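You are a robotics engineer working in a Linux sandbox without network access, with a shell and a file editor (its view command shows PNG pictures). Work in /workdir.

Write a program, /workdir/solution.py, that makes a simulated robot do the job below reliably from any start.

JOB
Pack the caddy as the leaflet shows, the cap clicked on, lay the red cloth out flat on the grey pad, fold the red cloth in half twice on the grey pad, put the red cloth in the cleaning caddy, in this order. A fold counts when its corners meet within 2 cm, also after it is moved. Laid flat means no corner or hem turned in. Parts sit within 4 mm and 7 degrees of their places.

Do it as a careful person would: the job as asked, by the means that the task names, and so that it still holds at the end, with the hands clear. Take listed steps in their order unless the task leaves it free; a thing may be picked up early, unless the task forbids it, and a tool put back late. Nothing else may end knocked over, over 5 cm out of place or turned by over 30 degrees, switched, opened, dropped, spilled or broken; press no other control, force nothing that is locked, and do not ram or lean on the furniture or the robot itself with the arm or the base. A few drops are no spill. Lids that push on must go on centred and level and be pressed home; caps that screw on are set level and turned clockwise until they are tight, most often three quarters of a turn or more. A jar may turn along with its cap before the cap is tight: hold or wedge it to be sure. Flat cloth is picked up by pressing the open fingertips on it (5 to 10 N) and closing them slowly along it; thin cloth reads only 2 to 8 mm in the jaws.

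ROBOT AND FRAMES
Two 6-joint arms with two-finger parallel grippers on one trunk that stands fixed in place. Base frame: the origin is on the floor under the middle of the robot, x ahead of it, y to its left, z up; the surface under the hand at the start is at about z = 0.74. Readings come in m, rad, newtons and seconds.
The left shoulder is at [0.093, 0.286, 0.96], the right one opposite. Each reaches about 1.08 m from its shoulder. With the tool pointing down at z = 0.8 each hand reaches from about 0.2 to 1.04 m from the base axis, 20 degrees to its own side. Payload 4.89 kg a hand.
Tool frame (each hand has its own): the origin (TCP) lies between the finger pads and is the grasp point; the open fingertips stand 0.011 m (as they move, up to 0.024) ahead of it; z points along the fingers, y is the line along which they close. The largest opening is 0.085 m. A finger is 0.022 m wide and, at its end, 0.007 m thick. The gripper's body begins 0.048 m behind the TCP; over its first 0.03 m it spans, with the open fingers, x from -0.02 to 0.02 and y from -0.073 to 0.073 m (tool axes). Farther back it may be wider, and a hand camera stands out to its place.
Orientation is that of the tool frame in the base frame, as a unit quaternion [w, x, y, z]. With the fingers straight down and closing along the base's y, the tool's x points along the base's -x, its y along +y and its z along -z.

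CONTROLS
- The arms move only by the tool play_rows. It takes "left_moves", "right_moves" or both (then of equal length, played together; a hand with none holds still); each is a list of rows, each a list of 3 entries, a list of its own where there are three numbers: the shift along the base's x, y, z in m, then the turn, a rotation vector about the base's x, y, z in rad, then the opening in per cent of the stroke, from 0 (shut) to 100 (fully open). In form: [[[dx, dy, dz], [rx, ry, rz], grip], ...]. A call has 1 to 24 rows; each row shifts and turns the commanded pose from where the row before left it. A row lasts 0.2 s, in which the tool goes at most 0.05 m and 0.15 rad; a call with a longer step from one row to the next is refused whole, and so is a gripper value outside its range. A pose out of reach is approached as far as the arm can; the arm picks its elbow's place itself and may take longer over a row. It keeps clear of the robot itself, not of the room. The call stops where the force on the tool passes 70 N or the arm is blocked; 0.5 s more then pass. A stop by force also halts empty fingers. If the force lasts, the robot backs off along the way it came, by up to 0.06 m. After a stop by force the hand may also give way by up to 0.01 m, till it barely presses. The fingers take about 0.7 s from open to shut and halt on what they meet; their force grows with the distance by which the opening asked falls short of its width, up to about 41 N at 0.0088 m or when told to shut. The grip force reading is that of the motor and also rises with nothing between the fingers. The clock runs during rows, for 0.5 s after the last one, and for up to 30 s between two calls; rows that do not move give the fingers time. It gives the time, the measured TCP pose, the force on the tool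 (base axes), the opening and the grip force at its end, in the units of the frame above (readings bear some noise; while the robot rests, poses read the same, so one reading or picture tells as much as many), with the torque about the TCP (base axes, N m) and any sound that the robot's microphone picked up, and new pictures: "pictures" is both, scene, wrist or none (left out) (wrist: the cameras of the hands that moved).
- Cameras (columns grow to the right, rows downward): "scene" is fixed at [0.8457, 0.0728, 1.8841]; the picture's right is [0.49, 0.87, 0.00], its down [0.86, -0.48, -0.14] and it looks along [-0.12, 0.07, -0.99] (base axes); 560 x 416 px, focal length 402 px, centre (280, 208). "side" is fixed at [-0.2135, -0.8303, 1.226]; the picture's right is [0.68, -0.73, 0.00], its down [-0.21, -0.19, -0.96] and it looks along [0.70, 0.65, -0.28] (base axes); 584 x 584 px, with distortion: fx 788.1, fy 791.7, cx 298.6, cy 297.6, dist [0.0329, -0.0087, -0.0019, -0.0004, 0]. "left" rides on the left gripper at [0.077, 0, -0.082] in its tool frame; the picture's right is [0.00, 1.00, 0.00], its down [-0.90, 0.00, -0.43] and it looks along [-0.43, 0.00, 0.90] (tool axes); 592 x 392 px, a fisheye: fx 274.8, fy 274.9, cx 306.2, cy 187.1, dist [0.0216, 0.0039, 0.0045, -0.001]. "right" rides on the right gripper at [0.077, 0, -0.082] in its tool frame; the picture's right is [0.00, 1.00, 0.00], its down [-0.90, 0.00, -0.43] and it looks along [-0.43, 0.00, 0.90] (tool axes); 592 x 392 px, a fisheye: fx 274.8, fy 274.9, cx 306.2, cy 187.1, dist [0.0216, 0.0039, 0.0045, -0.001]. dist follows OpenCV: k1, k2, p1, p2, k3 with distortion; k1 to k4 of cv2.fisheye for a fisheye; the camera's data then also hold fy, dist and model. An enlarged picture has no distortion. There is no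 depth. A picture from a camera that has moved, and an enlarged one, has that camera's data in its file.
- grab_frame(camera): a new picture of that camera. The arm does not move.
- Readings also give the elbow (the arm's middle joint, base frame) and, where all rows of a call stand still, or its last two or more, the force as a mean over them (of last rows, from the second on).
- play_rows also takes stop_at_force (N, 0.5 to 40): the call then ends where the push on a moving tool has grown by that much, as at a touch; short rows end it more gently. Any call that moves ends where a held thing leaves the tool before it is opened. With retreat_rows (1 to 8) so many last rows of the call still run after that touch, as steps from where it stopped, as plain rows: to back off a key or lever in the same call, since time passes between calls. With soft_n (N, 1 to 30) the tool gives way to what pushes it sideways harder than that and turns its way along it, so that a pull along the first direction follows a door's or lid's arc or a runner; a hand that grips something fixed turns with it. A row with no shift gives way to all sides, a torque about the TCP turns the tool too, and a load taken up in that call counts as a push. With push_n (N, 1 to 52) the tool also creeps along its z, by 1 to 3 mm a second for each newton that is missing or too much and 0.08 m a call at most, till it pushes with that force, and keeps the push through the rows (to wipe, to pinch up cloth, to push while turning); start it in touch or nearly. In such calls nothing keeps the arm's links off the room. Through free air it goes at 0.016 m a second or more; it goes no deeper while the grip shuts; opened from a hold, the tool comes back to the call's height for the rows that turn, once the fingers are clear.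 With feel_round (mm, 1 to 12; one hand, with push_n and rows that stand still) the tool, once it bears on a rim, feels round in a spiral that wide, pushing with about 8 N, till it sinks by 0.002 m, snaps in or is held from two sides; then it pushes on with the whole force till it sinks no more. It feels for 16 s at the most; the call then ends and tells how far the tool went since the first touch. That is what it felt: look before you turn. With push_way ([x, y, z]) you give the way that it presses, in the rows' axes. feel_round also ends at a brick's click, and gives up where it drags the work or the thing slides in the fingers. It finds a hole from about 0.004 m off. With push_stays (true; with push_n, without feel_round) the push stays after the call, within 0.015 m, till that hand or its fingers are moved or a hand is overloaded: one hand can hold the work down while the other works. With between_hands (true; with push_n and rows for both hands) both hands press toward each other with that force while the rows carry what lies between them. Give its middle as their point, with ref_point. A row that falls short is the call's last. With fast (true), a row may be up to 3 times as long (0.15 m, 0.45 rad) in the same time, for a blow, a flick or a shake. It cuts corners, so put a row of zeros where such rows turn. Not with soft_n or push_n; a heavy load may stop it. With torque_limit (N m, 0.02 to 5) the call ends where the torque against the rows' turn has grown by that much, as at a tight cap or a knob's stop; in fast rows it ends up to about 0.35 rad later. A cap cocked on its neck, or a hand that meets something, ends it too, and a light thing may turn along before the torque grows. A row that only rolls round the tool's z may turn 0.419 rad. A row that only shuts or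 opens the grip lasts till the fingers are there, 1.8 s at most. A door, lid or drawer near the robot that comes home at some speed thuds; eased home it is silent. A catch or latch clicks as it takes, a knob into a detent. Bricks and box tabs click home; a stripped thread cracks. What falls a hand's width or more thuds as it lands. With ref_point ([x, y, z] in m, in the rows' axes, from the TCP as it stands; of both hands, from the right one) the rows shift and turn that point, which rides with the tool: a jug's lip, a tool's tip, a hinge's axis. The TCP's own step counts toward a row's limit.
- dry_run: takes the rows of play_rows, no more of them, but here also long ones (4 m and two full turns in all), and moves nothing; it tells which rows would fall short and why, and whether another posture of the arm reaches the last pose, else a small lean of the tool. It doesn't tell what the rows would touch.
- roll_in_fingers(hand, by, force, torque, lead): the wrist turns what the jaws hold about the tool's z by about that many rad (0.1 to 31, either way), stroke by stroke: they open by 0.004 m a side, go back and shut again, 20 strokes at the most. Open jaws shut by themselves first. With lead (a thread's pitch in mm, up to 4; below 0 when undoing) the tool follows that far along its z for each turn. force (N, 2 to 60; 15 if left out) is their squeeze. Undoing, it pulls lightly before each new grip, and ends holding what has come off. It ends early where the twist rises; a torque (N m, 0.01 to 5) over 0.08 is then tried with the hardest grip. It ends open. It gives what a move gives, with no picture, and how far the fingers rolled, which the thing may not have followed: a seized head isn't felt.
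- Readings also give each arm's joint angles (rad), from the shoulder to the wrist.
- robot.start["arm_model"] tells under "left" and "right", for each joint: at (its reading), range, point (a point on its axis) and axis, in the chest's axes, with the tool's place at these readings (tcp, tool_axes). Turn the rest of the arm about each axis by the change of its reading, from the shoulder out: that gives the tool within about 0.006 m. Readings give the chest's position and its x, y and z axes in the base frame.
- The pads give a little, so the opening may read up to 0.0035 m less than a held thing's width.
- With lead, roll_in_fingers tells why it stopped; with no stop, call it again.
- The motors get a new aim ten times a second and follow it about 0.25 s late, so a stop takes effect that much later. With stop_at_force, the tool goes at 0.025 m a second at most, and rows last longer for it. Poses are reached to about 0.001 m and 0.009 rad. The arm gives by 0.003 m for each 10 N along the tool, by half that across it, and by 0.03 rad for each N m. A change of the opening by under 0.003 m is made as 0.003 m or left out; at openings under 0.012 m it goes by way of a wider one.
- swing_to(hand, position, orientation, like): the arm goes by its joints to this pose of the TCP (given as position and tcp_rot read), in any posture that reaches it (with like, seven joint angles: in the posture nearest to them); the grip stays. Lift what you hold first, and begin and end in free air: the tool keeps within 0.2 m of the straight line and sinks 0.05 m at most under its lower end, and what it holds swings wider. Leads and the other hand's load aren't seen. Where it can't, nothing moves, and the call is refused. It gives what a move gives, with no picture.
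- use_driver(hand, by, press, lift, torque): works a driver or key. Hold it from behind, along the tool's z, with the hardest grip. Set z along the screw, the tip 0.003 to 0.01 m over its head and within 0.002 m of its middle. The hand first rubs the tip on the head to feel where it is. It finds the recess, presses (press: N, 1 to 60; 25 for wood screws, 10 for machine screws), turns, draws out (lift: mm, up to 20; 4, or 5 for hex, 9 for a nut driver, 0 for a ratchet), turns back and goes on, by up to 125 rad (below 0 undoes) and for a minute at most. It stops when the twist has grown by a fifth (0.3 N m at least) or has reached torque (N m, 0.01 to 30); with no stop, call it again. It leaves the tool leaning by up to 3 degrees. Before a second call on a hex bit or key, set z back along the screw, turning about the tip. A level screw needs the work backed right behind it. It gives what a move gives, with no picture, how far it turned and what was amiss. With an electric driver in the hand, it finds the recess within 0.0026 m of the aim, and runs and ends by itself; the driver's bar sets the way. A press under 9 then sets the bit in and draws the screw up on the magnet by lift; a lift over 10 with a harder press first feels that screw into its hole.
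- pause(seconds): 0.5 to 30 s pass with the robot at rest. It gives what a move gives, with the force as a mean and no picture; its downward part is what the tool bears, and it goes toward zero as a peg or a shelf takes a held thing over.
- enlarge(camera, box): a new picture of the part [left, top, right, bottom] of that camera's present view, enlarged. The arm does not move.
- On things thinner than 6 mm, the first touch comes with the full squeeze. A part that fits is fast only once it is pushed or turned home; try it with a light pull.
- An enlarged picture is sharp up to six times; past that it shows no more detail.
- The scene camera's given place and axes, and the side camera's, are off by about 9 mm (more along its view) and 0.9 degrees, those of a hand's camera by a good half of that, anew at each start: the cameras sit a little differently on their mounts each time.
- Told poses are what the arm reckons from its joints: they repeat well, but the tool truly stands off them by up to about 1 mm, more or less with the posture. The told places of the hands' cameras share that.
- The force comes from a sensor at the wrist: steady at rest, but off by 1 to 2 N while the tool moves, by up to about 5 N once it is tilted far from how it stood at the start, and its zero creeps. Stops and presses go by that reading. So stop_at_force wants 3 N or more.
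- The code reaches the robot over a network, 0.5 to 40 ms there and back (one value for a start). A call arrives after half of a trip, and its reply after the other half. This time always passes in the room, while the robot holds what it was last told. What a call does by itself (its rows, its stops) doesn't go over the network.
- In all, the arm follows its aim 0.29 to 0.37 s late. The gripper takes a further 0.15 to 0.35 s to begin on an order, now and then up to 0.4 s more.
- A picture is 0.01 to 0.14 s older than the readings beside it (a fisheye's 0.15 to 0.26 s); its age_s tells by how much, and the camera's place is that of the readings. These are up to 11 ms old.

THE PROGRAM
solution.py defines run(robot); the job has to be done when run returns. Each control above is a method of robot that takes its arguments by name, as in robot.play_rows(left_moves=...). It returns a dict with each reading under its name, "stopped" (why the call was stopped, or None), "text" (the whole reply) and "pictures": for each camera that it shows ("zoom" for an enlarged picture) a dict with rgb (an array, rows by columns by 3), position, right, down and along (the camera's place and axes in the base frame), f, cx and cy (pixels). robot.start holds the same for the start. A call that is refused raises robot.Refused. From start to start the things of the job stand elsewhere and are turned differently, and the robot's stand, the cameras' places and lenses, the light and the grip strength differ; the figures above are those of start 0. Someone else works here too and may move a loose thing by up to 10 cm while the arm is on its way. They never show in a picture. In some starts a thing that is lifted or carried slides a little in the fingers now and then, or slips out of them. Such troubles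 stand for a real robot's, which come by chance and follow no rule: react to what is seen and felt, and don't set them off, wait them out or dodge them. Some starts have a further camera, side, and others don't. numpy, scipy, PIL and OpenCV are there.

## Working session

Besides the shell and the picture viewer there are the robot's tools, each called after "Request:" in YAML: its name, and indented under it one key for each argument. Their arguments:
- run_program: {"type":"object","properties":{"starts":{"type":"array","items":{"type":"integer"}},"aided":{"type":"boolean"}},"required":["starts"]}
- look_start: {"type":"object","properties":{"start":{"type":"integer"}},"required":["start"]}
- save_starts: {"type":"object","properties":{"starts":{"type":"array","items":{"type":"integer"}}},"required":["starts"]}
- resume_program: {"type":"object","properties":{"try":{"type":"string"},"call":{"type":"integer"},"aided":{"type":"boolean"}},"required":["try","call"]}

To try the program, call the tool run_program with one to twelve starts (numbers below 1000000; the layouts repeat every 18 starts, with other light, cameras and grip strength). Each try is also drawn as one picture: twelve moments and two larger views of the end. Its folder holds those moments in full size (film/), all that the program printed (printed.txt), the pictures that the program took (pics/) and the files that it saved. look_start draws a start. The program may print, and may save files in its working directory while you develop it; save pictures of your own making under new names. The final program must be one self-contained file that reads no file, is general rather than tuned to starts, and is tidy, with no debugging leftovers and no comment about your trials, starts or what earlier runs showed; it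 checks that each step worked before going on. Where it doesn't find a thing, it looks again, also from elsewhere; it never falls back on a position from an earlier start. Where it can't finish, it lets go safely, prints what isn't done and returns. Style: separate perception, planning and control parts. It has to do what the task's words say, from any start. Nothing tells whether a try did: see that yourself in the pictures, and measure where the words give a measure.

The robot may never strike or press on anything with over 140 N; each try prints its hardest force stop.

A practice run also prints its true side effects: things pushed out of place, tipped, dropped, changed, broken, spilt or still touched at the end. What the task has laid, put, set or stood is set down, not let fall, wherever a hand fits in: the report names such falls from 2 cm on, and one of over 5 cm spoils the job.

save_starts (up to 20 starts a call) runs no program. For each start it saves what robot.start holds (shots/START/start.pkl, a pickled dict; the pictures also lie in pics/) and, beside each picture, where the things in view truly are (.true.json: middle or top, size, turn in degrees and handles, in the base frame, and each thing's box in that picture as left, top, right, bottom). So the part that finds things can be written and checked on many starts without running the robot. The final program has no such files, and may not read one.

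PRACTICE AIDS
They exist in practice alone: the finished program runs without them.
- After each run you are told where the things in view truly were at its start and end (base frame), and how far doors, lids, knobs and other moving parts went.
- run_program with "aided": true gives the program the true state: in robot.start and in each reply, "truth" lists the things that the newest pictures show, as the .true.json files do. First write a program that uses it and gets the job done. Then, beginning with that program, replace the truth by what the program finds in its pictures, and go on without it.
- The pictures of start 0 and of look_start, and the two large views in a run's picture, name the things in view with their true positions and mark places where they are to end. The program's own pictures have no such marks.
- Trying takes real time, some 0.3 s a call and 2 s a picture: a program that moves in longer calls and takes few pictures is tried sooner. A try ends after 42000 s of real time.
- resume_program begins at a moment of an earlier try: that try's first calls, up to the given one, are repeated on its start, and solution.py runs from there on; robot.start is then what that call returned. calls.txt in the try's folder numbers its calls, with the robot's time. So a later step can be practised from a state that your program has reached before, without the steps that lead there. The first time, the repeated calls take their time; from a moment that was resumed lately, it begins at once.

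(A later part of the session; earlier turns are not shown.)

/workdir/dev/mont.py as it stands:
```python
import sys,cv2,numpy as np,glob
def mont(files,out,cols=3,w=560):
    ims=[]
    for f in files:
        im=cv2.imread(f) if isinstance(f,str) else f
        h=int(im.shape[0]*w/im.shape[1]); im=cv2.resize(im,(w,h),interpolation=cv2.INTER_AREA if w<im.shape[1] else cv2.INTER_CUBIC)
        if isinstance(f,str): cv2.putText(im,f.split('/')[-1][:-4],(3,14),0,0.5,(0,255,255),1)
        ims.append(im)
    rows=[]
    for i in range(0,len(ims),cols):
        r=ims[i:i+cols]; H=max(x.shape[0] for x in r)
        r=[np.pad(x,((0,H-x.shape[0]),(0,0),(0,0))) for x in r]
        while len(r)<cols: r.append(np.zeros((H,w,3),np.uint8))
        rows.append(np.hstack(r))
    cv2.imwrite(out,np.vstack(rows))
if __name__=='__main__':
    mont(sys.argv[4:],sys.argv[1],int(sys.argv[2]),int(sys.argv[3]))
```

View /workdir/v/a.png

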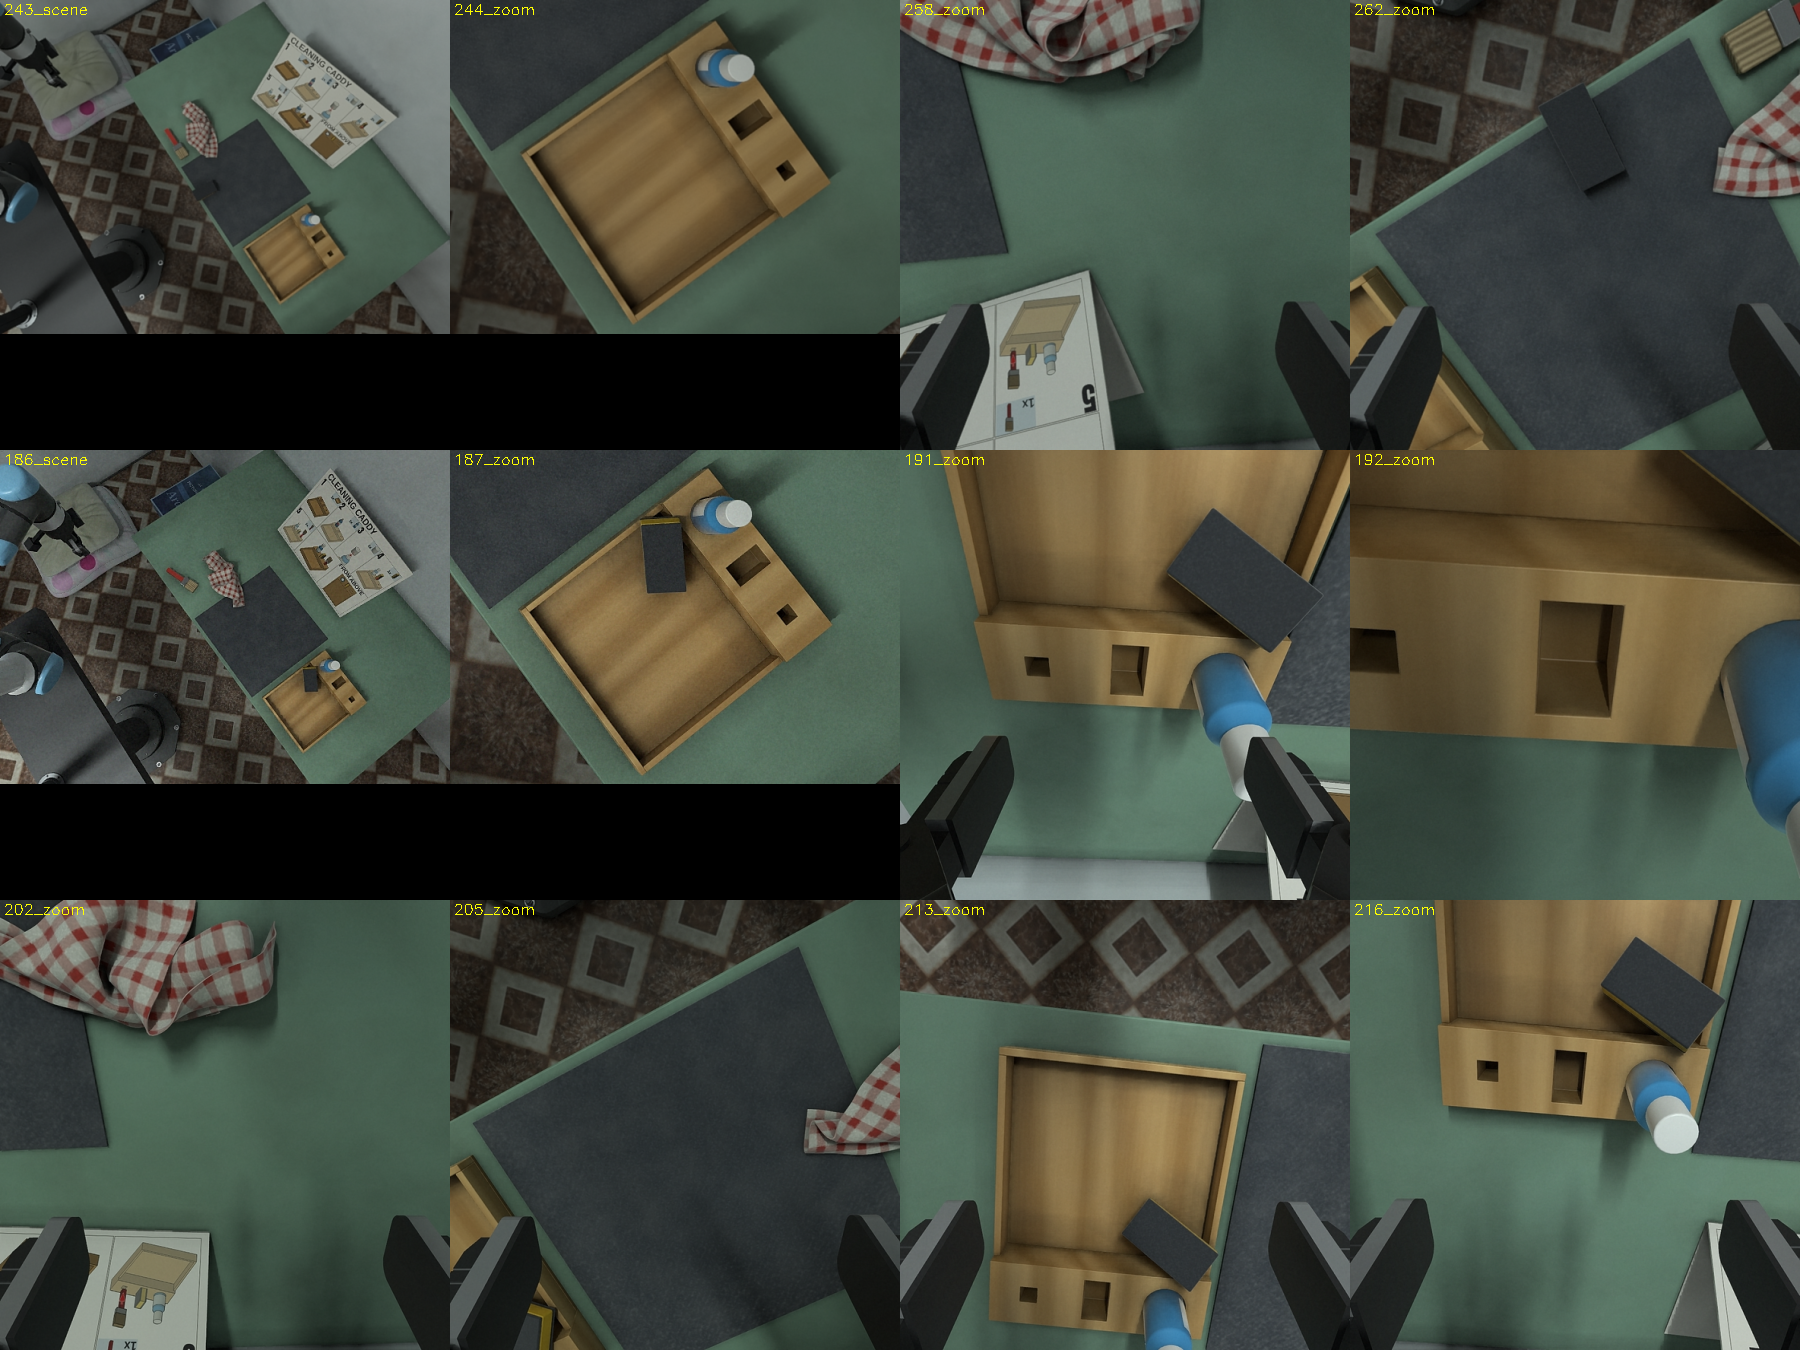

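```bash
cd /workdir/dev; cat src/25_edges.py; cat t_prop.py | head -50; sed -n 1,118p src/30_fixtures.py | grep -n "class Caddy" -A22
```

```text
# ======================================================================================
# Perception: fitting models to the edges in pictures
# ======================================================================================

EDGE_DOUBT = 0.001
NOT_GREEN = (0.45, -1.0, 0.55)
BRIGHT = (0.4, 0.35, 0.25)
WOODEN = (1.0, -0.6, -0.4)
BLUISH = (-0.5, -0.5, 1.0)
YELLOWISH = (0.7, 0.3, -1.0)
REDDISH = (1.0, -0.8, -0.2)
WHITISH = (0.7, -0.2, 0.5)


class Edges:
    """Points on a model's edges, the way out across each, and the tint that falls off there."""

    def __init__(self, points=(), along=(), outward=(), tint=BRIGHT):
        self.points = np.reshape(points, (-1, 3))
        self.along, self.outward, self.tint = (
            np.broadcast_to(np.reshape(a, (-1, 3)), self.points.shape) if len(self.points)
            else self.points for a in (along, outward, tint))

    def __add__(self, other):
        return Edges(*(np.vstack([getattr(self, k), getattr(other, k)])
                       for k in ("points", "along", "outward", "tint")))

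    def only(self, keep):
        return Edges(self.points[keep], self.along[keep], self.outward[keep], self.tint[keep])

    @staticmethod
    def line(a, b, outward, tint, spacing=0.004, trim=0.002):
        a, b = np.array(a, float), np.array(b, float)
        way = unit(b - a)
        count = max(2, int(np.linalg.norm(b - a) / spacing))
        return Edges(np.linspace(a + trim * way, b - trim * way, count), way, outward, tint)

    @staticmethod
    def ring(centre, radius, tint, count=36, inward=False):
        angles = np.arange(count) * 2 * math.pi / count
        radial = np.column_stack([np.cos(angles), np.sin(angles), np.zeros(count)])
        return Edges(centre + radius * radial, np.cross(UP, radial),
                     -radial if inward else radial, tint)

    @staticmethod
    def frame(centre, size, tint, spacing=0.004, inward=False):
        """The four sides of a level rectangle."""
        edges = Edges()
        for outward in np.array([[1.0, 0, 0], [0, 1.0, 0], [-1.0, 0, 0], [0, -1.0, 0]]):
            half = np.append(size, 0.0) / 2
            middle, side = centre + outward * half, np.cross(UP, outward) * half
            edges += Edges.line(middle - side, middle + side, -outward if inward else outward,
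                                tint, spacing)
        return edges


class Matches:
    """Where a model's edge points were found in one view."""

    def __init__(self, view, pose, edges, reach):
        self.view = view
        pixel = view.pixel_size(pose.p)
        span = int(np.clip(reach / pixel, 3, 60))
        edges = edges.only(view.shows(pose.apply(edges.points), 4))
        self.tried = len(edges.points)
        self.points, self.found, self.normals = np.zeros((0, 3)), np.zeros((0, 2)), np.zeros((0, 2))
        self.pixel = pixel
        if not self.tried:
            return
        px = view.project(pose.apply(edges.points))
        along = view.project(pose.apply(edges.points + 1e-4 * edges.along)) - px
        out = view.project(pose.apply(edges.points + 1e-4 * edges.outward)) - px
        along /= np.linalg.norm(along, axis=1, keepdims=True) + 1e-12
        normals = np.column_stack([along[:, 1], -along[:, 0]])
        normals *= np.sign((normals * out).sum(1))[:, None]
        steps = np.arange(-span - 3, span + 4)
        line = px[:, None] + steps[None, :, None] * normals[:, None]
        profile = sum(view.sample(line + s * along[:, None]) for s in (-2, -1, 0, 1, 2)) / 5
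        tint = (profile * edges.tint[:, None]).sum(-1)
        fall = -ndimage.gaussian_filter1d(tint, 1.2, axis=1, order=1)
        favour = 1 - 0.4 * (steps / (span + 3)) ** 2
        best = np.argmax((fall * favour)[:, 3:-3], axis=1) + 3
        rows = np.arange(len(best))
        before, peak, after = (fall[rows, best + k] for k in (-1, 0, 1))
        level = profile.mean(-1)[rows, best] + 8
        good = (peak >= before) & (peak >= after) & (peak > 0.012 * level)
        offset = steps[best] + 0.5 * (before - after) / np.minimum(before - 2 * peak + after, -1e-6)
        self.points = edges.points[good]
        self.found = (px + offset[:, None] * normals)[good]
        self.normals = normals[good]

    def misses(self, pose, eye=None):
        """How far (m) each point of the model at this pose lies from its edge in the picture."""
        eye = eye or self.view.pose
        px = self.view.lens.pixels((pose.apply(self.points) - eye.p) @ eye.R)
        return ((px - self.found) * self.normals).sum(1) * self.pixel


def solve(misses, doubt, start, scale):
    """Gauss-Newton steps on the misses (m), which count less beyond scale; x is 0 within doubt."""
    x = np.array(start, float)
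    for _ in range(4):
        r = misses(x)
        J = np.column_stack([(misses(x + 1e-5 * e) - r) / 1e-5 for e in np.eye(len(x))])
        step = np.zeros(len(x))
        for _ in range(5):
            weight = 1 / (1 + ((r + J @ step) / scale) ** 2) ** 2 / EDGE_DOUBT ** 2
            step = np.linalg.solve(J.T @ (J * weight[:, None]) + np.diag(doubt ** -2.0),
                                   -J.T @ (weight * r) - x / doubt ** 2)
        x += step
        if np.abs(step).max() < 5e-5:
            break
    return x


def fit_pose(model, pose, views, doubt, reaches):
    """Moves the model onto its edges, within doubt (m and rad, along and about the base's axes).

    Returns the pose and the share of the edge points in view that then fit."""
    doubt = np.array(doubt, float)
    free = np.flatnonzero(doubt)
    embed = np.eye(6)[:, free]
    x = np.zeros(len(free))

    def placed(change):
        return pose.nudged(embed @ change)

    matches = []
    for reach in reaches:
        now = placed(x)
        matches = [Matches(v, now, model.edges(now.inverse().apply(v.pose.p)), reach) for v in views]
        if sum(len(m.points) for m in matches) < 8:
            return now, 0.0
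        x = solve(lambda c: np.concatenate([m.misses(placed(c)) for m in matches]),
                  doubt[free], x, 0.5 * reach)
    fitting = sum((np.abs(m.misses(placed(x))) < 0.0004 + 0.6 * m.pixel).sum() for m in matches)
    return placed(x), fitting / sum(m.tried for m in matches)
from tools import *
import time
for n,k in ((6,274),(12,276),(17,272)):
    run=f'/workdir/runs/030_start{n}'; cp=pickle.load(open(run+'/cp_eraser.pkl','rb')); st=pickle.load(open(f'/workdir/shots/{n}/start.pkl','rb'))
    cam=Camera('scene',st['pictures']['scene']); p,R,g=cp['cams']['scene']; cam.correction=Pose(p,R); cam.gains=g
    room=Room(); room.pad=Pose(*cp['pad']); room.caddy=Pose(*cp['caddy']); room.packed={BOTTLE,CAP,ERASER}; room.outline=cp['outline']
    v=View(cam,loadpic(f'{run}/pics/{k}_zoom.png')).behind(room.part_boxes()); t=time.time()
    pose,score=spot_part(BRUSH,v,room.outline,lambda _:room.table+0.028,PROPPED)
    print(n,round(score,2),pose and ((room.seat(BRUSH).p-pose.p)*1000,np.degrees(np.arccos(pose.R[2,2])),pose.R[2,0]),time.time()-t)
    if pose:
        room.loose[BRUSH]=pose; R=FakeRig(st); pl=PartPlanner(BRUSH,R.arms,room); tr=pl.first_transfer(pose); print('  transfer',tr and (tr.hand,tr.target.p,tr.grasp.width),'rake',[x.p if hasattr(x,'p') else x for x in pl.raking(pose)])
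83:class Caddy:
84-    """The caddy; its frame lies under its middle, with x toward the block of sockets."""
85-
86-    SIZE, BLOCK, HEIGHT = (0.28, 0.224), 0.07, 0.042
87-    WALL, WALL_HEIGHT, FLOOR, SOCKET_DEPTH = 0.007, 0.028, 0.006, 0.034
88-    TRAY_MIDDLE = np.array([-0.031, 0.0, FLOOR])
89-    ROUND_SOCKET = np.array([0.105, 0.068, HEIGHT])
90-    WIDE_SOCKET = np.array([0.105, -0.003, HEIGHT])
91-    SMALL_SOCKET = np.array([0.105, -0.072, HEIGHT])
92-
93-    @classmethod
94-    def edges(cls, eye):
95-        edges = (Edges.ring(cls.ROUND_SOCKET, 0.022, BRIGHT, inward=True)
96-                 + Edges.frame(cls.WIDE_SOCKET, (0.047, 0.027), BRIGHT, 0.003, inward=True)
97-                 + Edges.frame(cls.SMALL_SOCKET, (0.018, 0.018), BRIGHT, 0.002, inward=True))
98-        top = Edges.frame(np.array([0.105, 0.0, cls.HEIGHT]), (cls.BLOCK, cls.SIZE[1]), WOODEN)
99-        top = top.only((top.outward[:, 0] > -0.5) & (((eye - top.points) * top.outward).sum(1) < 0))
100-        foot = Edges.frame(np.zeros(3), cls.SIZE, WOODEN, 0.008)
101-        return edges + top + foot.only(((eye - foot.points) * foot.outward).sum(1) > 0.02)
102-
103-    @classmethod
104-    def spot(cls, view, table):
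105-        plan = Plan(at_height(WORK_AREA[0], table + 0.025), WORK_AREA[1], 0.005)
```

```bash
cd /workdir/runs; grep -n "CHECKPOINT brush" -A75 043_start38/log.txt | cut -c1-210 | grep -v "^[0-9]*-    t3[0-2]" | head -80; ls 043_start38/*.png 043_start38/pics/*.png | tail -42 | head -30 | tr '\n' ' '
```

```text
193:CHECKPOINT brush t 303.2 pics 55 real 602
195-overview caddy err [ 0.8 -0.  -0.1] yaw -0.1/-90.0 heap (array([0.7686, 0.2922, 0.77  ]), array([0.1261, 0.0459, 0.03  ]))
196-SHEET 1  area 0.220 true 0.23 [[756, 390, 741], [832, 360, 742], [735, 175, 741], [736, 346, 753]] hems ['142/74', '66/37'] t307 real 611
197-  QUAD [[783, 123], [833, 386], [765, 432], [701, 255]] len [267.  83. 188. 155.] blunt [43.  2.  9. 23.] dents [16.  7. 21. 21.] bulge 14
198-  PLAN cost 0.9 way [-1. -0. -0.]  l [0.751 0.285 0.742] yaw -1.40 lean 0.18 draw 2 -> [0.627 0.064 0.746] swing -0.25 lean 0.27 r [0.769 0.208 0.742] yaw -4.50 lean 0.36 draw 1 -> [ 0.624 -0.015  0.746] sw
204-  press left F 8.0 off -4 z 0.7460
207-  press right F 7.5 off 40 z 0.7468
208-    t332.7 13  l [0.7501 0.2888 0.7694] gap 3.1 gf 32 F [0.1 0.8 5.5] r [0.7705 0.2016 0.7687] gap 2.3 gf 32 F [-0.6 -1.4  7.4]  
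209-    t334.1 4  l [0.7502 0.2893 0.7854] gap 3.1 gf 32 F [0.  0.5 0.3] r [0.7702 0.2013 0.7823] gap 2.3 gf 32 F [ 1.   0.8 -0.3]  
210-  PINCHED ['l gap 3.1 gf 32', 'r gap 2.3 gf 32']
211-    t339.2 21  l [0.9279 0.068  1.1058] gap 3.1 gf 32 F [-0.4  0.7  1.6] r [ 0.9247 -0.0191  1.106 ] gap 2.3 gf 32 F [ 0.3 -0.1 -1. ]  
212-    t342.6 70 {'stop_at_force': 3.0} l [0.9292 0.0734 1.1055] gap 3.1 gf 32 F [ 0.  -1.2  0.9] r [ 0.9268 -0.0236  1.1062] gap 2.3 gf 32 F [ 1.6  1.5 -0.3] STOP stopped in row 6 (left hand): the force on th
213-  HUNG span 0.085 l gap 3.1 gf 32 corner3 in tool [52. 17. 20.] r gap 2.3 gf 32 corner2 in tool [74. 14. -2.] [array([ 0. , -1.2,  0.9]), array([ 1.6,  1.5, -0.3])]
214-    t348.3 24  l [0.6277 0.0735 0.7839] gap 3.1 gf 32 F [1.  0.  1.2] r [ 0.6235 -0.0243  0.7837] gap 2.3 gf 31 F [1.4 0.8 0.3]  
215-  extent 0.126 False
216-    t350.5 2  l [0.6278 0.0726 0.7746] gap 3.1 gf 32 F [ 0.3 -0.4  8.2] r [ 0.6244 -0.0242  0.7723] gap 2.3 gf 32 F [0.4 2.4 1.7]  
217-    t353.4 8  l [0.6261 0.0735 0.7701] gap 42.9 gf 2 F [ 1.5  1.3 10.6] r [ 0.624  -0.0245  0.7688] gap 42.5 gf 0 F [ 0.7 -0.1  1.5]  
218-    t354.3 1  l [0.6238 0.0729 0.805 ] gap 41.7 gf 0 F [0.5 0.5 0.9] r [ 0.6251 -0.0235  0.8085] gap 42.5 gf 0 F [ 0.6 -0.1 -0.6]  
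219-    t358.2 16  l [0.4498 0.5001 1.0503] gap 41.7 gf 0 F [-0.2 -0.5 -0.1]  
220-    t361.9 15  r [ 0.4497 -0.5002  1.0496] gap 42.5 gf 0 F [-0.3  0.4 -1. ]  
221-overview caddy err [ 0.8 -0.  -0.1] yaw -0.1/-90.0 heap (array([0.72, 0.  , 0.77]), array([0.0875, 0.1175, 0.03  ]))
222-SHEET 3  area 0.352 true 0.35 [[796, 87, 745], [787, -25, 745], [618, -97, 748], [680, 98, 748]] hems ['96/65', '61/44', '61/37', '88/25'] t363 real 942
223-  QUAD [[865, 17], [773, 113], [599, 85], [597, -113]] len [133. 176. 197. 298.] blunt [ 6. 33.  3. 28.] dents [39. 39. 16. 28.] bulge 17
224-  PLAN cost 2.4 way [-1. -0. -0.] FLIP l [0.821 0.037 0.746] yaw -1.94 lean 0.00 draw -14 -> [0.645 0.073 0.746] swing 1.07 lean 0.00 r [ 0.64  -0.051  0.746] yaw -0.51 lean 0.00 draw 17 -> [ 0.635 -0.128  
225-    t369.0 21  l [0.834  0.0315 0.8061] gap 41.7 gf 0 F [-0.3  0.1  0.6]  
226-    t373.4 14  r [ 0.6318 -0.0666  0.8076] gap 42.5 gf 0 F [-0.1  0.  -0.1]  
227-    t375.4 4 {'stop_at_force': 5.0} l [0.8341 0.0317 0.7732] gap 41.7 gf 0 F [-0.3 -0.2  0.9]  
228-    t377.3 6 {'push_n': 7.0} l [0.8347 0.0315 0.7696] gap 42.1 gf 2 F [-1.5  0.4  7.4]  
229-  press left F 7.4 off -26 z 0.7480
230-    t380.3 4 {'stop_at_force': 5.0} r [ 0.6309 -0.0659  0.773 ] gap 42.5 gf 0 F [ 0.5  0.5 -1. ]  
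231-    t382.2 6 {'push_n': 7.0} r [ 0.6309 -0.0657  0.7676] gap 42.9 gf 1 F [-1.6 -0.4  6.3]  
232-  press right F 6.3 off -21 z 0.7461
233-    t385.5 13  l [0.822  0.0365 0.7717] gap 4.3 gf 4 F [ 0.9 -0.2  6.2] r [ 0.6398 -0.051   0.7698] gap 2.0 gf 32 F [ 0.2 -2.5  5.2]  
234-    t387.6 4  l [0.8213 0.0372 0.7861] gap 2.3 gf 32 F [-0.2  0.4 -0.1] r [ 0.639  -0.0508  0.784 ] gap 2.0 gf 32 F [ 0.7 -0.3 -0.7]  
235-  PINCHED ['l gap 2.3 gf 32', 'r gap 2.0 gf 32']
236-    t392.6 21  l [0.945  0.0761 1.1066] gap 2.3 gf 31 F [-0.2  0.1  1.9] r [ 0.9365 -0.1292  1.1068] gap 2.0 gf 32 F [ 0.5 -0.1 -0.4]  
237-    t397.9 44 {'stop_at_force': 3.0} l [0.9473 0.1094 1.1067] gap 2.3 gf 32 F [-0.3 -0.5  1.5] r [ 0.9361 -0.1621  1.1061] gap 2.0 gf 32 F [ 0.5  0.6 -0.3] STOP stopped in row 17 (right hand): the force on 
238-  HUNG span 0.264 l gap 2.3 gf 32 corner1 in tool [-26. -20. 103.] r gap 2.0 gf 32 corner2 in tool [-13. -15.   2.] [array([-0.3, -0.5,  1.5]), array([ 0.5,  0.6, -0.3])]
239-    t403.6 24  l [0.6471 0.1045 0.7814] gap 2.3 gf 32 F [ 0.1 -0.4  1.1] r [ 0.6333 -0.1592  0.7821] gap 2.0 gf 31 F [ 0.6  1.  -0.1]  
240-  extent 0.086 False
241-    t405.8 2  l [0.6476 0.1042 0.7726] gap 2.3 gf 32 F [-0.9 -0.1  5.6] r [ 0.6336 -0.1599  0.7714] gap 2.0 gf 32 F [-0.9  0.5  3. ]  
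242-    t408.1 8  l [0.6572 0.1132 0.7672] gap 43.7 gf 1 F [-2.8 -2.4  5.8] r [ 0.6419 -0.1741  0.7676] gap 42.9 gf 0 F [-0.1  0.7  2.1]  
243-    t409.0 1  l [0.6585 0.1148 0.8057] gap 42.1 gf 0 F [-0.9  0.1  0.5] r [ 0.6416 -0.1748  0.8066] gap 42.1 gf 0 F [-0.4  0.7 -0.7]  
244-    t412.2 12  r [ 0.4504 -0.4997  1.0499] gap 42.1 gf 0 F [-0.5  0.3 -1.2]  
245-    t415.7 14  l [0.4497 0.4989 1.0505] gap 42.1 gf 0 F [ 0.2 -0.2  0.5]  
246-overview caddy err [ 0.8 -0.  -0.1] yaw -0.0/-90.0 heap (array([ 0.7464, -0.0252,  0.77  ]), array([0.1108, 0.1527, 0.03  ]))
247-SHEET 5  area 0.522 true 0.53 [[777, 115, 758], [764, 74, 749], [661, -193, 755], [863, -39, 751]] hems ['200/180', '336/142'] t417 real 1182
248-  QUAD [[852, -27], [775, 121], [630, 126], [647, -194]] len [167. 145. 321. 265.] blunt [ 7.  1. 12. 12.] dents [ 8.  9. 10.  7.] bulge 16
249-  PLAN cost 0.0 way [-1. -0. -0.] FLIP l [ 0.825 -0.028  0.746] yaw -2.60 lean 0.00 draw 1 -> [0.627 0.088 0.746] swing 0.97 lean 0.00 r [ 0.708 -0.106  0.746] yaw 0.58 lean 0.00 draw 1 -> [ 0.626 -0.053  0
250-    t424.1 27  l [0.783  0.0314 0.8344] gap 42.1 gf 0 F [-0.7  0.5  0.4]  
251-    t425.4 27  l [ 0.8244 -0.0267  0.8071] gap 42.1 gf 0 F [-0.4  0.   0. ]  
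252-    t429.1 14  r [ 0.7081 -0.106   0.8077] gap 42.1 gf 0 F [ 0.   0.1 -0.8]  
253-    t431.2 4 {'stop_at_force': 5.0} l [ 0.8237 -0.0273  0.7736] gap 42.1 gf 0 F [-0.3  0.1  0.7]  
254-    t433.1 6 {'push_n': 7.0} l [ 0.824  -0.0279  0.7687] gap 42.5 gf 1 F [-1.8  0.7  7.3]  
255-  press left F 7.3 off 4 z 0.7472
256-    t435.1 4 {'stop_at_force': 5.0} r [ 0.7081 -0.1068  0.7736] gap 42.1 gf 0 F [-0.4  0.   0.3]  
257-    t437.0 6 {'push_n': 7.0} r [ 0.7082 -0.1063  0.768 ] gap 42.5 gf 2 F [-2.1 -1.2  7.5]  
258-  press right F 7.5 off 15 z 0.7465
259-    t442.2 13  l [ 0.8245 -0.0283  0.7707] gap 2.3 gf 32 F [-1.4  0.7  7.2] r [ 0.7094 -0.1062  0.7702] gap 2.0 gf 32 F [ 0.8 -0.2  5.7]  
260-    t443.7 4  l [ 0.8244 -0.0283  0.785 ] gap 2.3 gf 31 F [-0.7 -0.5  0.2] r [ 0.7086 -0.106   0.7849] gap 2.0 gf 32 F [ 0.7  0.9 -1.1]  
261-  PINCHED ['l gap 2.3 gf 31', 'r gap 2.0 gf 32']
262-    t448.7 21  l [0.9285 0.0898 1.1049] gap 2.3 gf 32 F [-0.3 -1.5  1.2] r [ 0.926  -0.0534  1.105 ] gap 2.0 gf 32 F [ 1.3  0.5 -0.4]  
263-    t451.6 57 {'stop_at_force': 3.0} l [0.9297 0.0902 1.1055] gap 2.3 gf 32 F [-0.4 -2.2  1.9] r [ 0.9266 -0.055   1.1043] gap 2.0 gf 32 F [ 0.9  1.9 -1. ] STOP stopped in row 4 (right hand): the force on t
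264-  HUNG span 0.136 l gap 2.3 gf 32 corner3 in tool [29. 11. 10.] r gap 2.0 gf 32 corner2 in tool [  7. -19.  79.] [array([-0.4, -2.2,  1.9]), array([ 0.9,  1.9, -1. ])]
265-    t457.2 24  l [0.627  0.0868 0.7824] gap 2.3 gf 32 F [-0.2 -0.2  0.7] r [ 0.6251 -0.0501  0.7837] gap 2.0 gf 32 F [ 0.2 -0.4 -0.7]  
266-  extent 0.117 False
267-    t459.3 2  l [0.6272 0.0853 0.7716] gap 2.3 gf 32 F [-1.3  0.1  3.9] r [ 0.6263 -0.0507  0.7724] gap 2.0 gf 31 F [-1.  -0.2  4.8]  
268-    t461.8 8  l [0.6262 0.0852 0.7686] gap 43.3 gf 1 F [ 0.1 -0.8  6.7] r [ 0.6263 -0.0506  0.7668] gap 43.7 gf 1 F [0.1 0.9 5.3]  
043_start38/pics/413_scene.png 043_start38/pics/414_zoom.png 043_start38/pics/415_scene.png 043_start38/pics/416_zoom.png 043_start38/pics/417_scene.png 043_start38/pics/418_zoom.png 043_start38/pics/419_scene.png 043_start38/pics/420_zoom.png 043_start38/pics/421_scene.png 043_start38/pics/422_zoom.png 043_start38/pics/423_scene.png 043_start38/pics/424_zoom.png 043_start38/pics/425_scene.png 043_start38/pics/426_zoom.png 043_start38/pics/427_scene.png 043_start38/pics/428_zoom.png 043_start38/pics/429_scene.png 043_start38/pics/430_zoom.png 043_start38/pics/431_scene.png 043_start38/pics/432_zoom.png 043_start38/pics/433_scene.png 043_start38/pics/434_zoom.png 043_start38/pics/435_scene.png 043_start38/pics/436_zoom.png 043_start38/pics/437_scene.png 043_start38/pics/438_zoom.png 043_start38/pics/439_scene.png 043_start38/pics/440_zoom.png 043_start38/pics/441_scene.png 043_start38/pics/442_zoom.png 
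```

```bash
cd /workdir/runs; grep -n "extent .* True" -B22 -A12 043_start38/log.txt | cut -c1-230 | grep -vE "press|4 \{|6 \{" ; ls 043_start38/sheet*.png; grep -h "extent .* True" 0*/log.txt | wc -l;  ls 043_start38/pics/*.png | sed -n 55,82p | xargs -n1 basename | tr '\n' ' '
```

```text
335-    t613.8 13  l [0.8146 0.1178 0.7727] gap 4.7 gf 4 F [0.9 1.  6. ] r [ 0.8208 -0.0741  0.7698] gap 4.7 gf 4 F [ 0.9 -0.2  7.8]  
336-    t616.0 4  l [0.8131 0.1174 0.7871] gap 1.6 gf 32 F [-0.2 -0.2  0. ] r [ 0.8195 -0.0748  0.7827] gap 2.3 gf 32 F [ 0.2 -0.1 -0.4]  
337-  PINCHED ['l gap 1.6 gf 32', 'r gap 2.3 gf 32']
338-    t618.0 3  l [0.8184 0.1182 0.8071] gap 48.4 gf 0 F [-0.2 -0.1  0. ]  
342-    t631.6 13  l [0.8148 0.117  0.7723] gap 5.9 gf 4 F [0.8 0.4 7.8]  
343-    t633.8 4  l [0.814  0.1175 0.7858] gap 0.8 gf 30 F [-0.1  0.1 -0.1]  
344-  PINCHED ['l gap 0.8 gf 30', 'r gap 2.3 gf 32']
345-    t635.7 3  l [0.8181 0.118  0.8058] gap 53.8 gf 0 F [-0.4 -0.1  0.1]  
349-    t649.4 13  l [0.8145 0.1166 0.772 ] gap 6.6 gf 4 F [1.  0.6 6.2]  
350-    t651.6 4  l [0.8134 0.117  0.7864] gap 3.5 gf 32 F [-0.1 -0.3 -0.4]  
351-  PINCHED ['l gap 3.5 gf 32', 'r gap 2.3 gf 31']
352-    t656.5 21  l [0.937  0.0832 1.1066] gap 3.5 gf 32 F [-0.4  0.2  1.5] r [ 0.9417 -0.1106  1.1058] gap 2.3 gf 32 F [-0.1 -0.5 -0.9]  
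353-    t659.6 47 {'stop_at_force': 3.0} l [0.9367 0.089  1.1055] gap 3.5 gf 32 F [-0.1 -1.   1.6] r [ 0.9428 -0.116   1.1055] gap 2.3 gf 32 F [ 0.1  0.7 -0.1] STOP stopped in row 6 (right hand): the force on the tool changed by a
354-  HUNG span 0.197 l gap 3.5 gf 32 corner1 in tool [-30.  -7.  19.] r gap 2.3 gf 32 corner2 in tool [ 26.  -1. -10.] [array([-0.1, -1. ,  1.6]), array([ 0.1,  0.7, -0.1])]
355-    t665.2 24  l [0.6361 0.0847 0.7836] gap 3.5 gf 32 F [ 0.7 -0.7  2.8] r [ 0.64   -0.1122  0.7825] gap 2.3 gf 32 F [-0.2  0.6  0.3]  
356:  extent 0.139 True
357-    t668.4 7  l [0.5578 0.0842 0.7692] gap 3.5 gf 32 F [ 0.3 -0.3  0.2] r [ 0.5617 -0.1132  0.7697] gap 2.3 gf 32 F [-0.3 -0.1 -1.3]  
358-    t672.3 8  l [0.561  0.0846 0.7681] gap 42.5 gf 0 F [-0.7  0.2  1.1] r [ 0.5623 -0.1135  0.7678] gap 42.5 gf 0 F [-0.5 -0.4 -1.1]  
359-    t673.2 1  l [0.5619 0.0854 0.8074] gap 42.5 gf 0 F [-0.4 -0.2  0.4] r [ 0.5619 -0.1129  0.8079] gap 42.5 gf 0 F [-0.5 -0.6 -1. ]  
360-    t677.3 17  l [0.4499 0.5001 1.05  ] gap 42.5 gf 0 F [-0.9 -0.4  0.4]  
361-    t680.9 14  r [ 0.4498 -0.5009  1.0497] gap 42.5 gf 0 F [ 0.1 -0.5 -0.6]  
362-overview caddy err [ 0.8 -0.  -0.2] yaw -0.1/-90.0 heap None
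363-overview caddy err [ 0.8 -0.  -0.1] yaw -0.1/-90.0 heap None
364-overview caddy err [ 0.8 -0.  -0.1] yaw -0.0/-90.0 heap None
365-TROUBLE the cloth is not to be seen
366-overview caddy err [ 0.8 -0.  -0.1] yaw -0.0/-90.0 heap None
367-overview caddy err [ 0.8 -0.  -0.1] yaw -0.0/-90.0 heap None
368-overview caddy err [ 0.8 -0.  -0.1] yaw -0.0/-90.0 heap None
043_start38/sheet01.png
043_start38/sheet02.png
043_start38/sheet03.png
043_start38/sheet04.png
043_start38/sheet05.png
043_start38/sheet06.png
043_start38/sheet07.png
043_start38/sheet08.png
043_start38/sheet09.png
043_start38/sheet10.png
043_start38/sheet11.png
043_start38/sheet12.png
9
208_zoom.png 212_zoom.png 213_zoom.png 224_zoom.png 225_zoom.png 228_scene.png 229_zoom.png 230_zoom.png 245_side.png 246_zoom.png 249_scene.png 256_scene.png 257_zoom.png 258_zoom.png 271_zoom.png 275_scene.png 282_scene.png 283_zoom.png 284_zoom.png 298_zoom.png 301_scene.png 308_scene.png 309_zoom.png 310_zoom.png 324_zoom.png 327_scene.png 334_scene.png 335_zoom.png 
```

```bash
cd /workdir/runs; d=043_start38; ls $d/pics/*.png | sed -n 82,95p | xargs -n1 basename | tr '\n' ' '; grep -H "extent .* True" -B3 0*/log.txt | grep -E "HUNG|extent" | cut -c1-170; python3 ../dev/mont.py ../v/a.png 4 450 $d/sheet0[1-9].png $d/sheet1*.png
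```

```text
335_zoom.png 336_zoom.png 349_zoom.png 352_scene.png 359_scene.png 360_zoom.png 361_zoom.png 385_zoom.png 388_scene.png 395_scene.png 396_zoom.png 397_scene.png 398_zoom.png 399_scene.png 043_start37/log.txt-  HUNG span 0.236 l gap 2.9 gf 5 corner0 in tool [-32.  -8.  11.] r gap 2.9 gf 6 corner1 in tool [27. -9. 15.] [array([ 1.6, -1.9, -2.7]), array([-0.2
043_start37/log.txt:  extent 0.116 True
043_start37/log.txt-  HUNG span 0.222 l gap 2.9 gf 5 corner3 in tool [-32.  -9.  11.] r gap 2.9 gf 6 corner2 in tool [ 30. -10.  11.] [array([ 1.7,  0.2, -2.7]), array([ 
043_start37/log.txt:  extent 0.119 True
043_start37/log.txt-  HUNG span 0.233 l gap 2.3 gf 36 corner3 in tool [-28. -12.  13.] r gap 2.9 gf 9 corner0 in tool [25. -9.  4.] [array([ 1.6, -1.4, -2.6]), array([ 0.
043_start37/log.txt:  extent 0.106 True
043_start37/log.txt-  HUNG span 0.191 l gap 2.3 gf 7 corner0 in tool [ 29. -18.   3.] r gap 2.9 gf 7 corner1 in tool [-45.   4.  -2.] [array([ 1.1, -1.9, -3.3]), array([ 
043_start37/log.txt:  extent 0.115 True
043_start37/log.txt-  HUNG span 0.214 l gap 2.3 gf 7 corner0 in tool [ 30. -11.  10.] r gap 2.9 gf 7 corner1 in tool [-29. -19.   1.] [array([ 1.9, -2. , -3.8]), array([-
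043_start37/log.txt:  extent 0.111 True
043_start37/log.txt-  HUNG span 0.217 l gap 2.9 gf 6 corner0 in tool [ 29. -15.  10.] r gap 2.9 gf 4 corner1 in tool [-36. -17.   8.] [array([ 1.7, -1.2, -2.7]), array([ 
043_start37/log.txt:  extent 0.119 True
043_start37/log.txt-  HUNG span 0.218 l gap 2.3 gf 6 corner1 in tool [ 41. -12.   4.] r gap 2.0 gf 36 corner2 in tool [-24. -13.  14.] [array([ 1.8, -2.2, -3.5]), array([
043_start37/log.txt:  extent 0.121 True
043_start37/log.txt-  HUNG span 0.226 l gap 2.3 gf 6 corner2 in tool [ 35. -18.   9.] r gap 2.3 gf 7 corner3 in tool [-28. -11.  16.] [array([ 1.7,  0.2, -3.4]), array([ 
043_start37/log.txt:  extent 0.128 True
043_start38/log.txt-  HUNG span 0.197 l gap 3.5 gf 32 corner1 in tool [-30.  -7.  19.] r gap 2.3 gf 32 corner2 in tool [ 26.  -1. -10.] [array([-0.1, -1. ,  1.6]), array(
043_start38/log.txt:  extent 0.139 True
```

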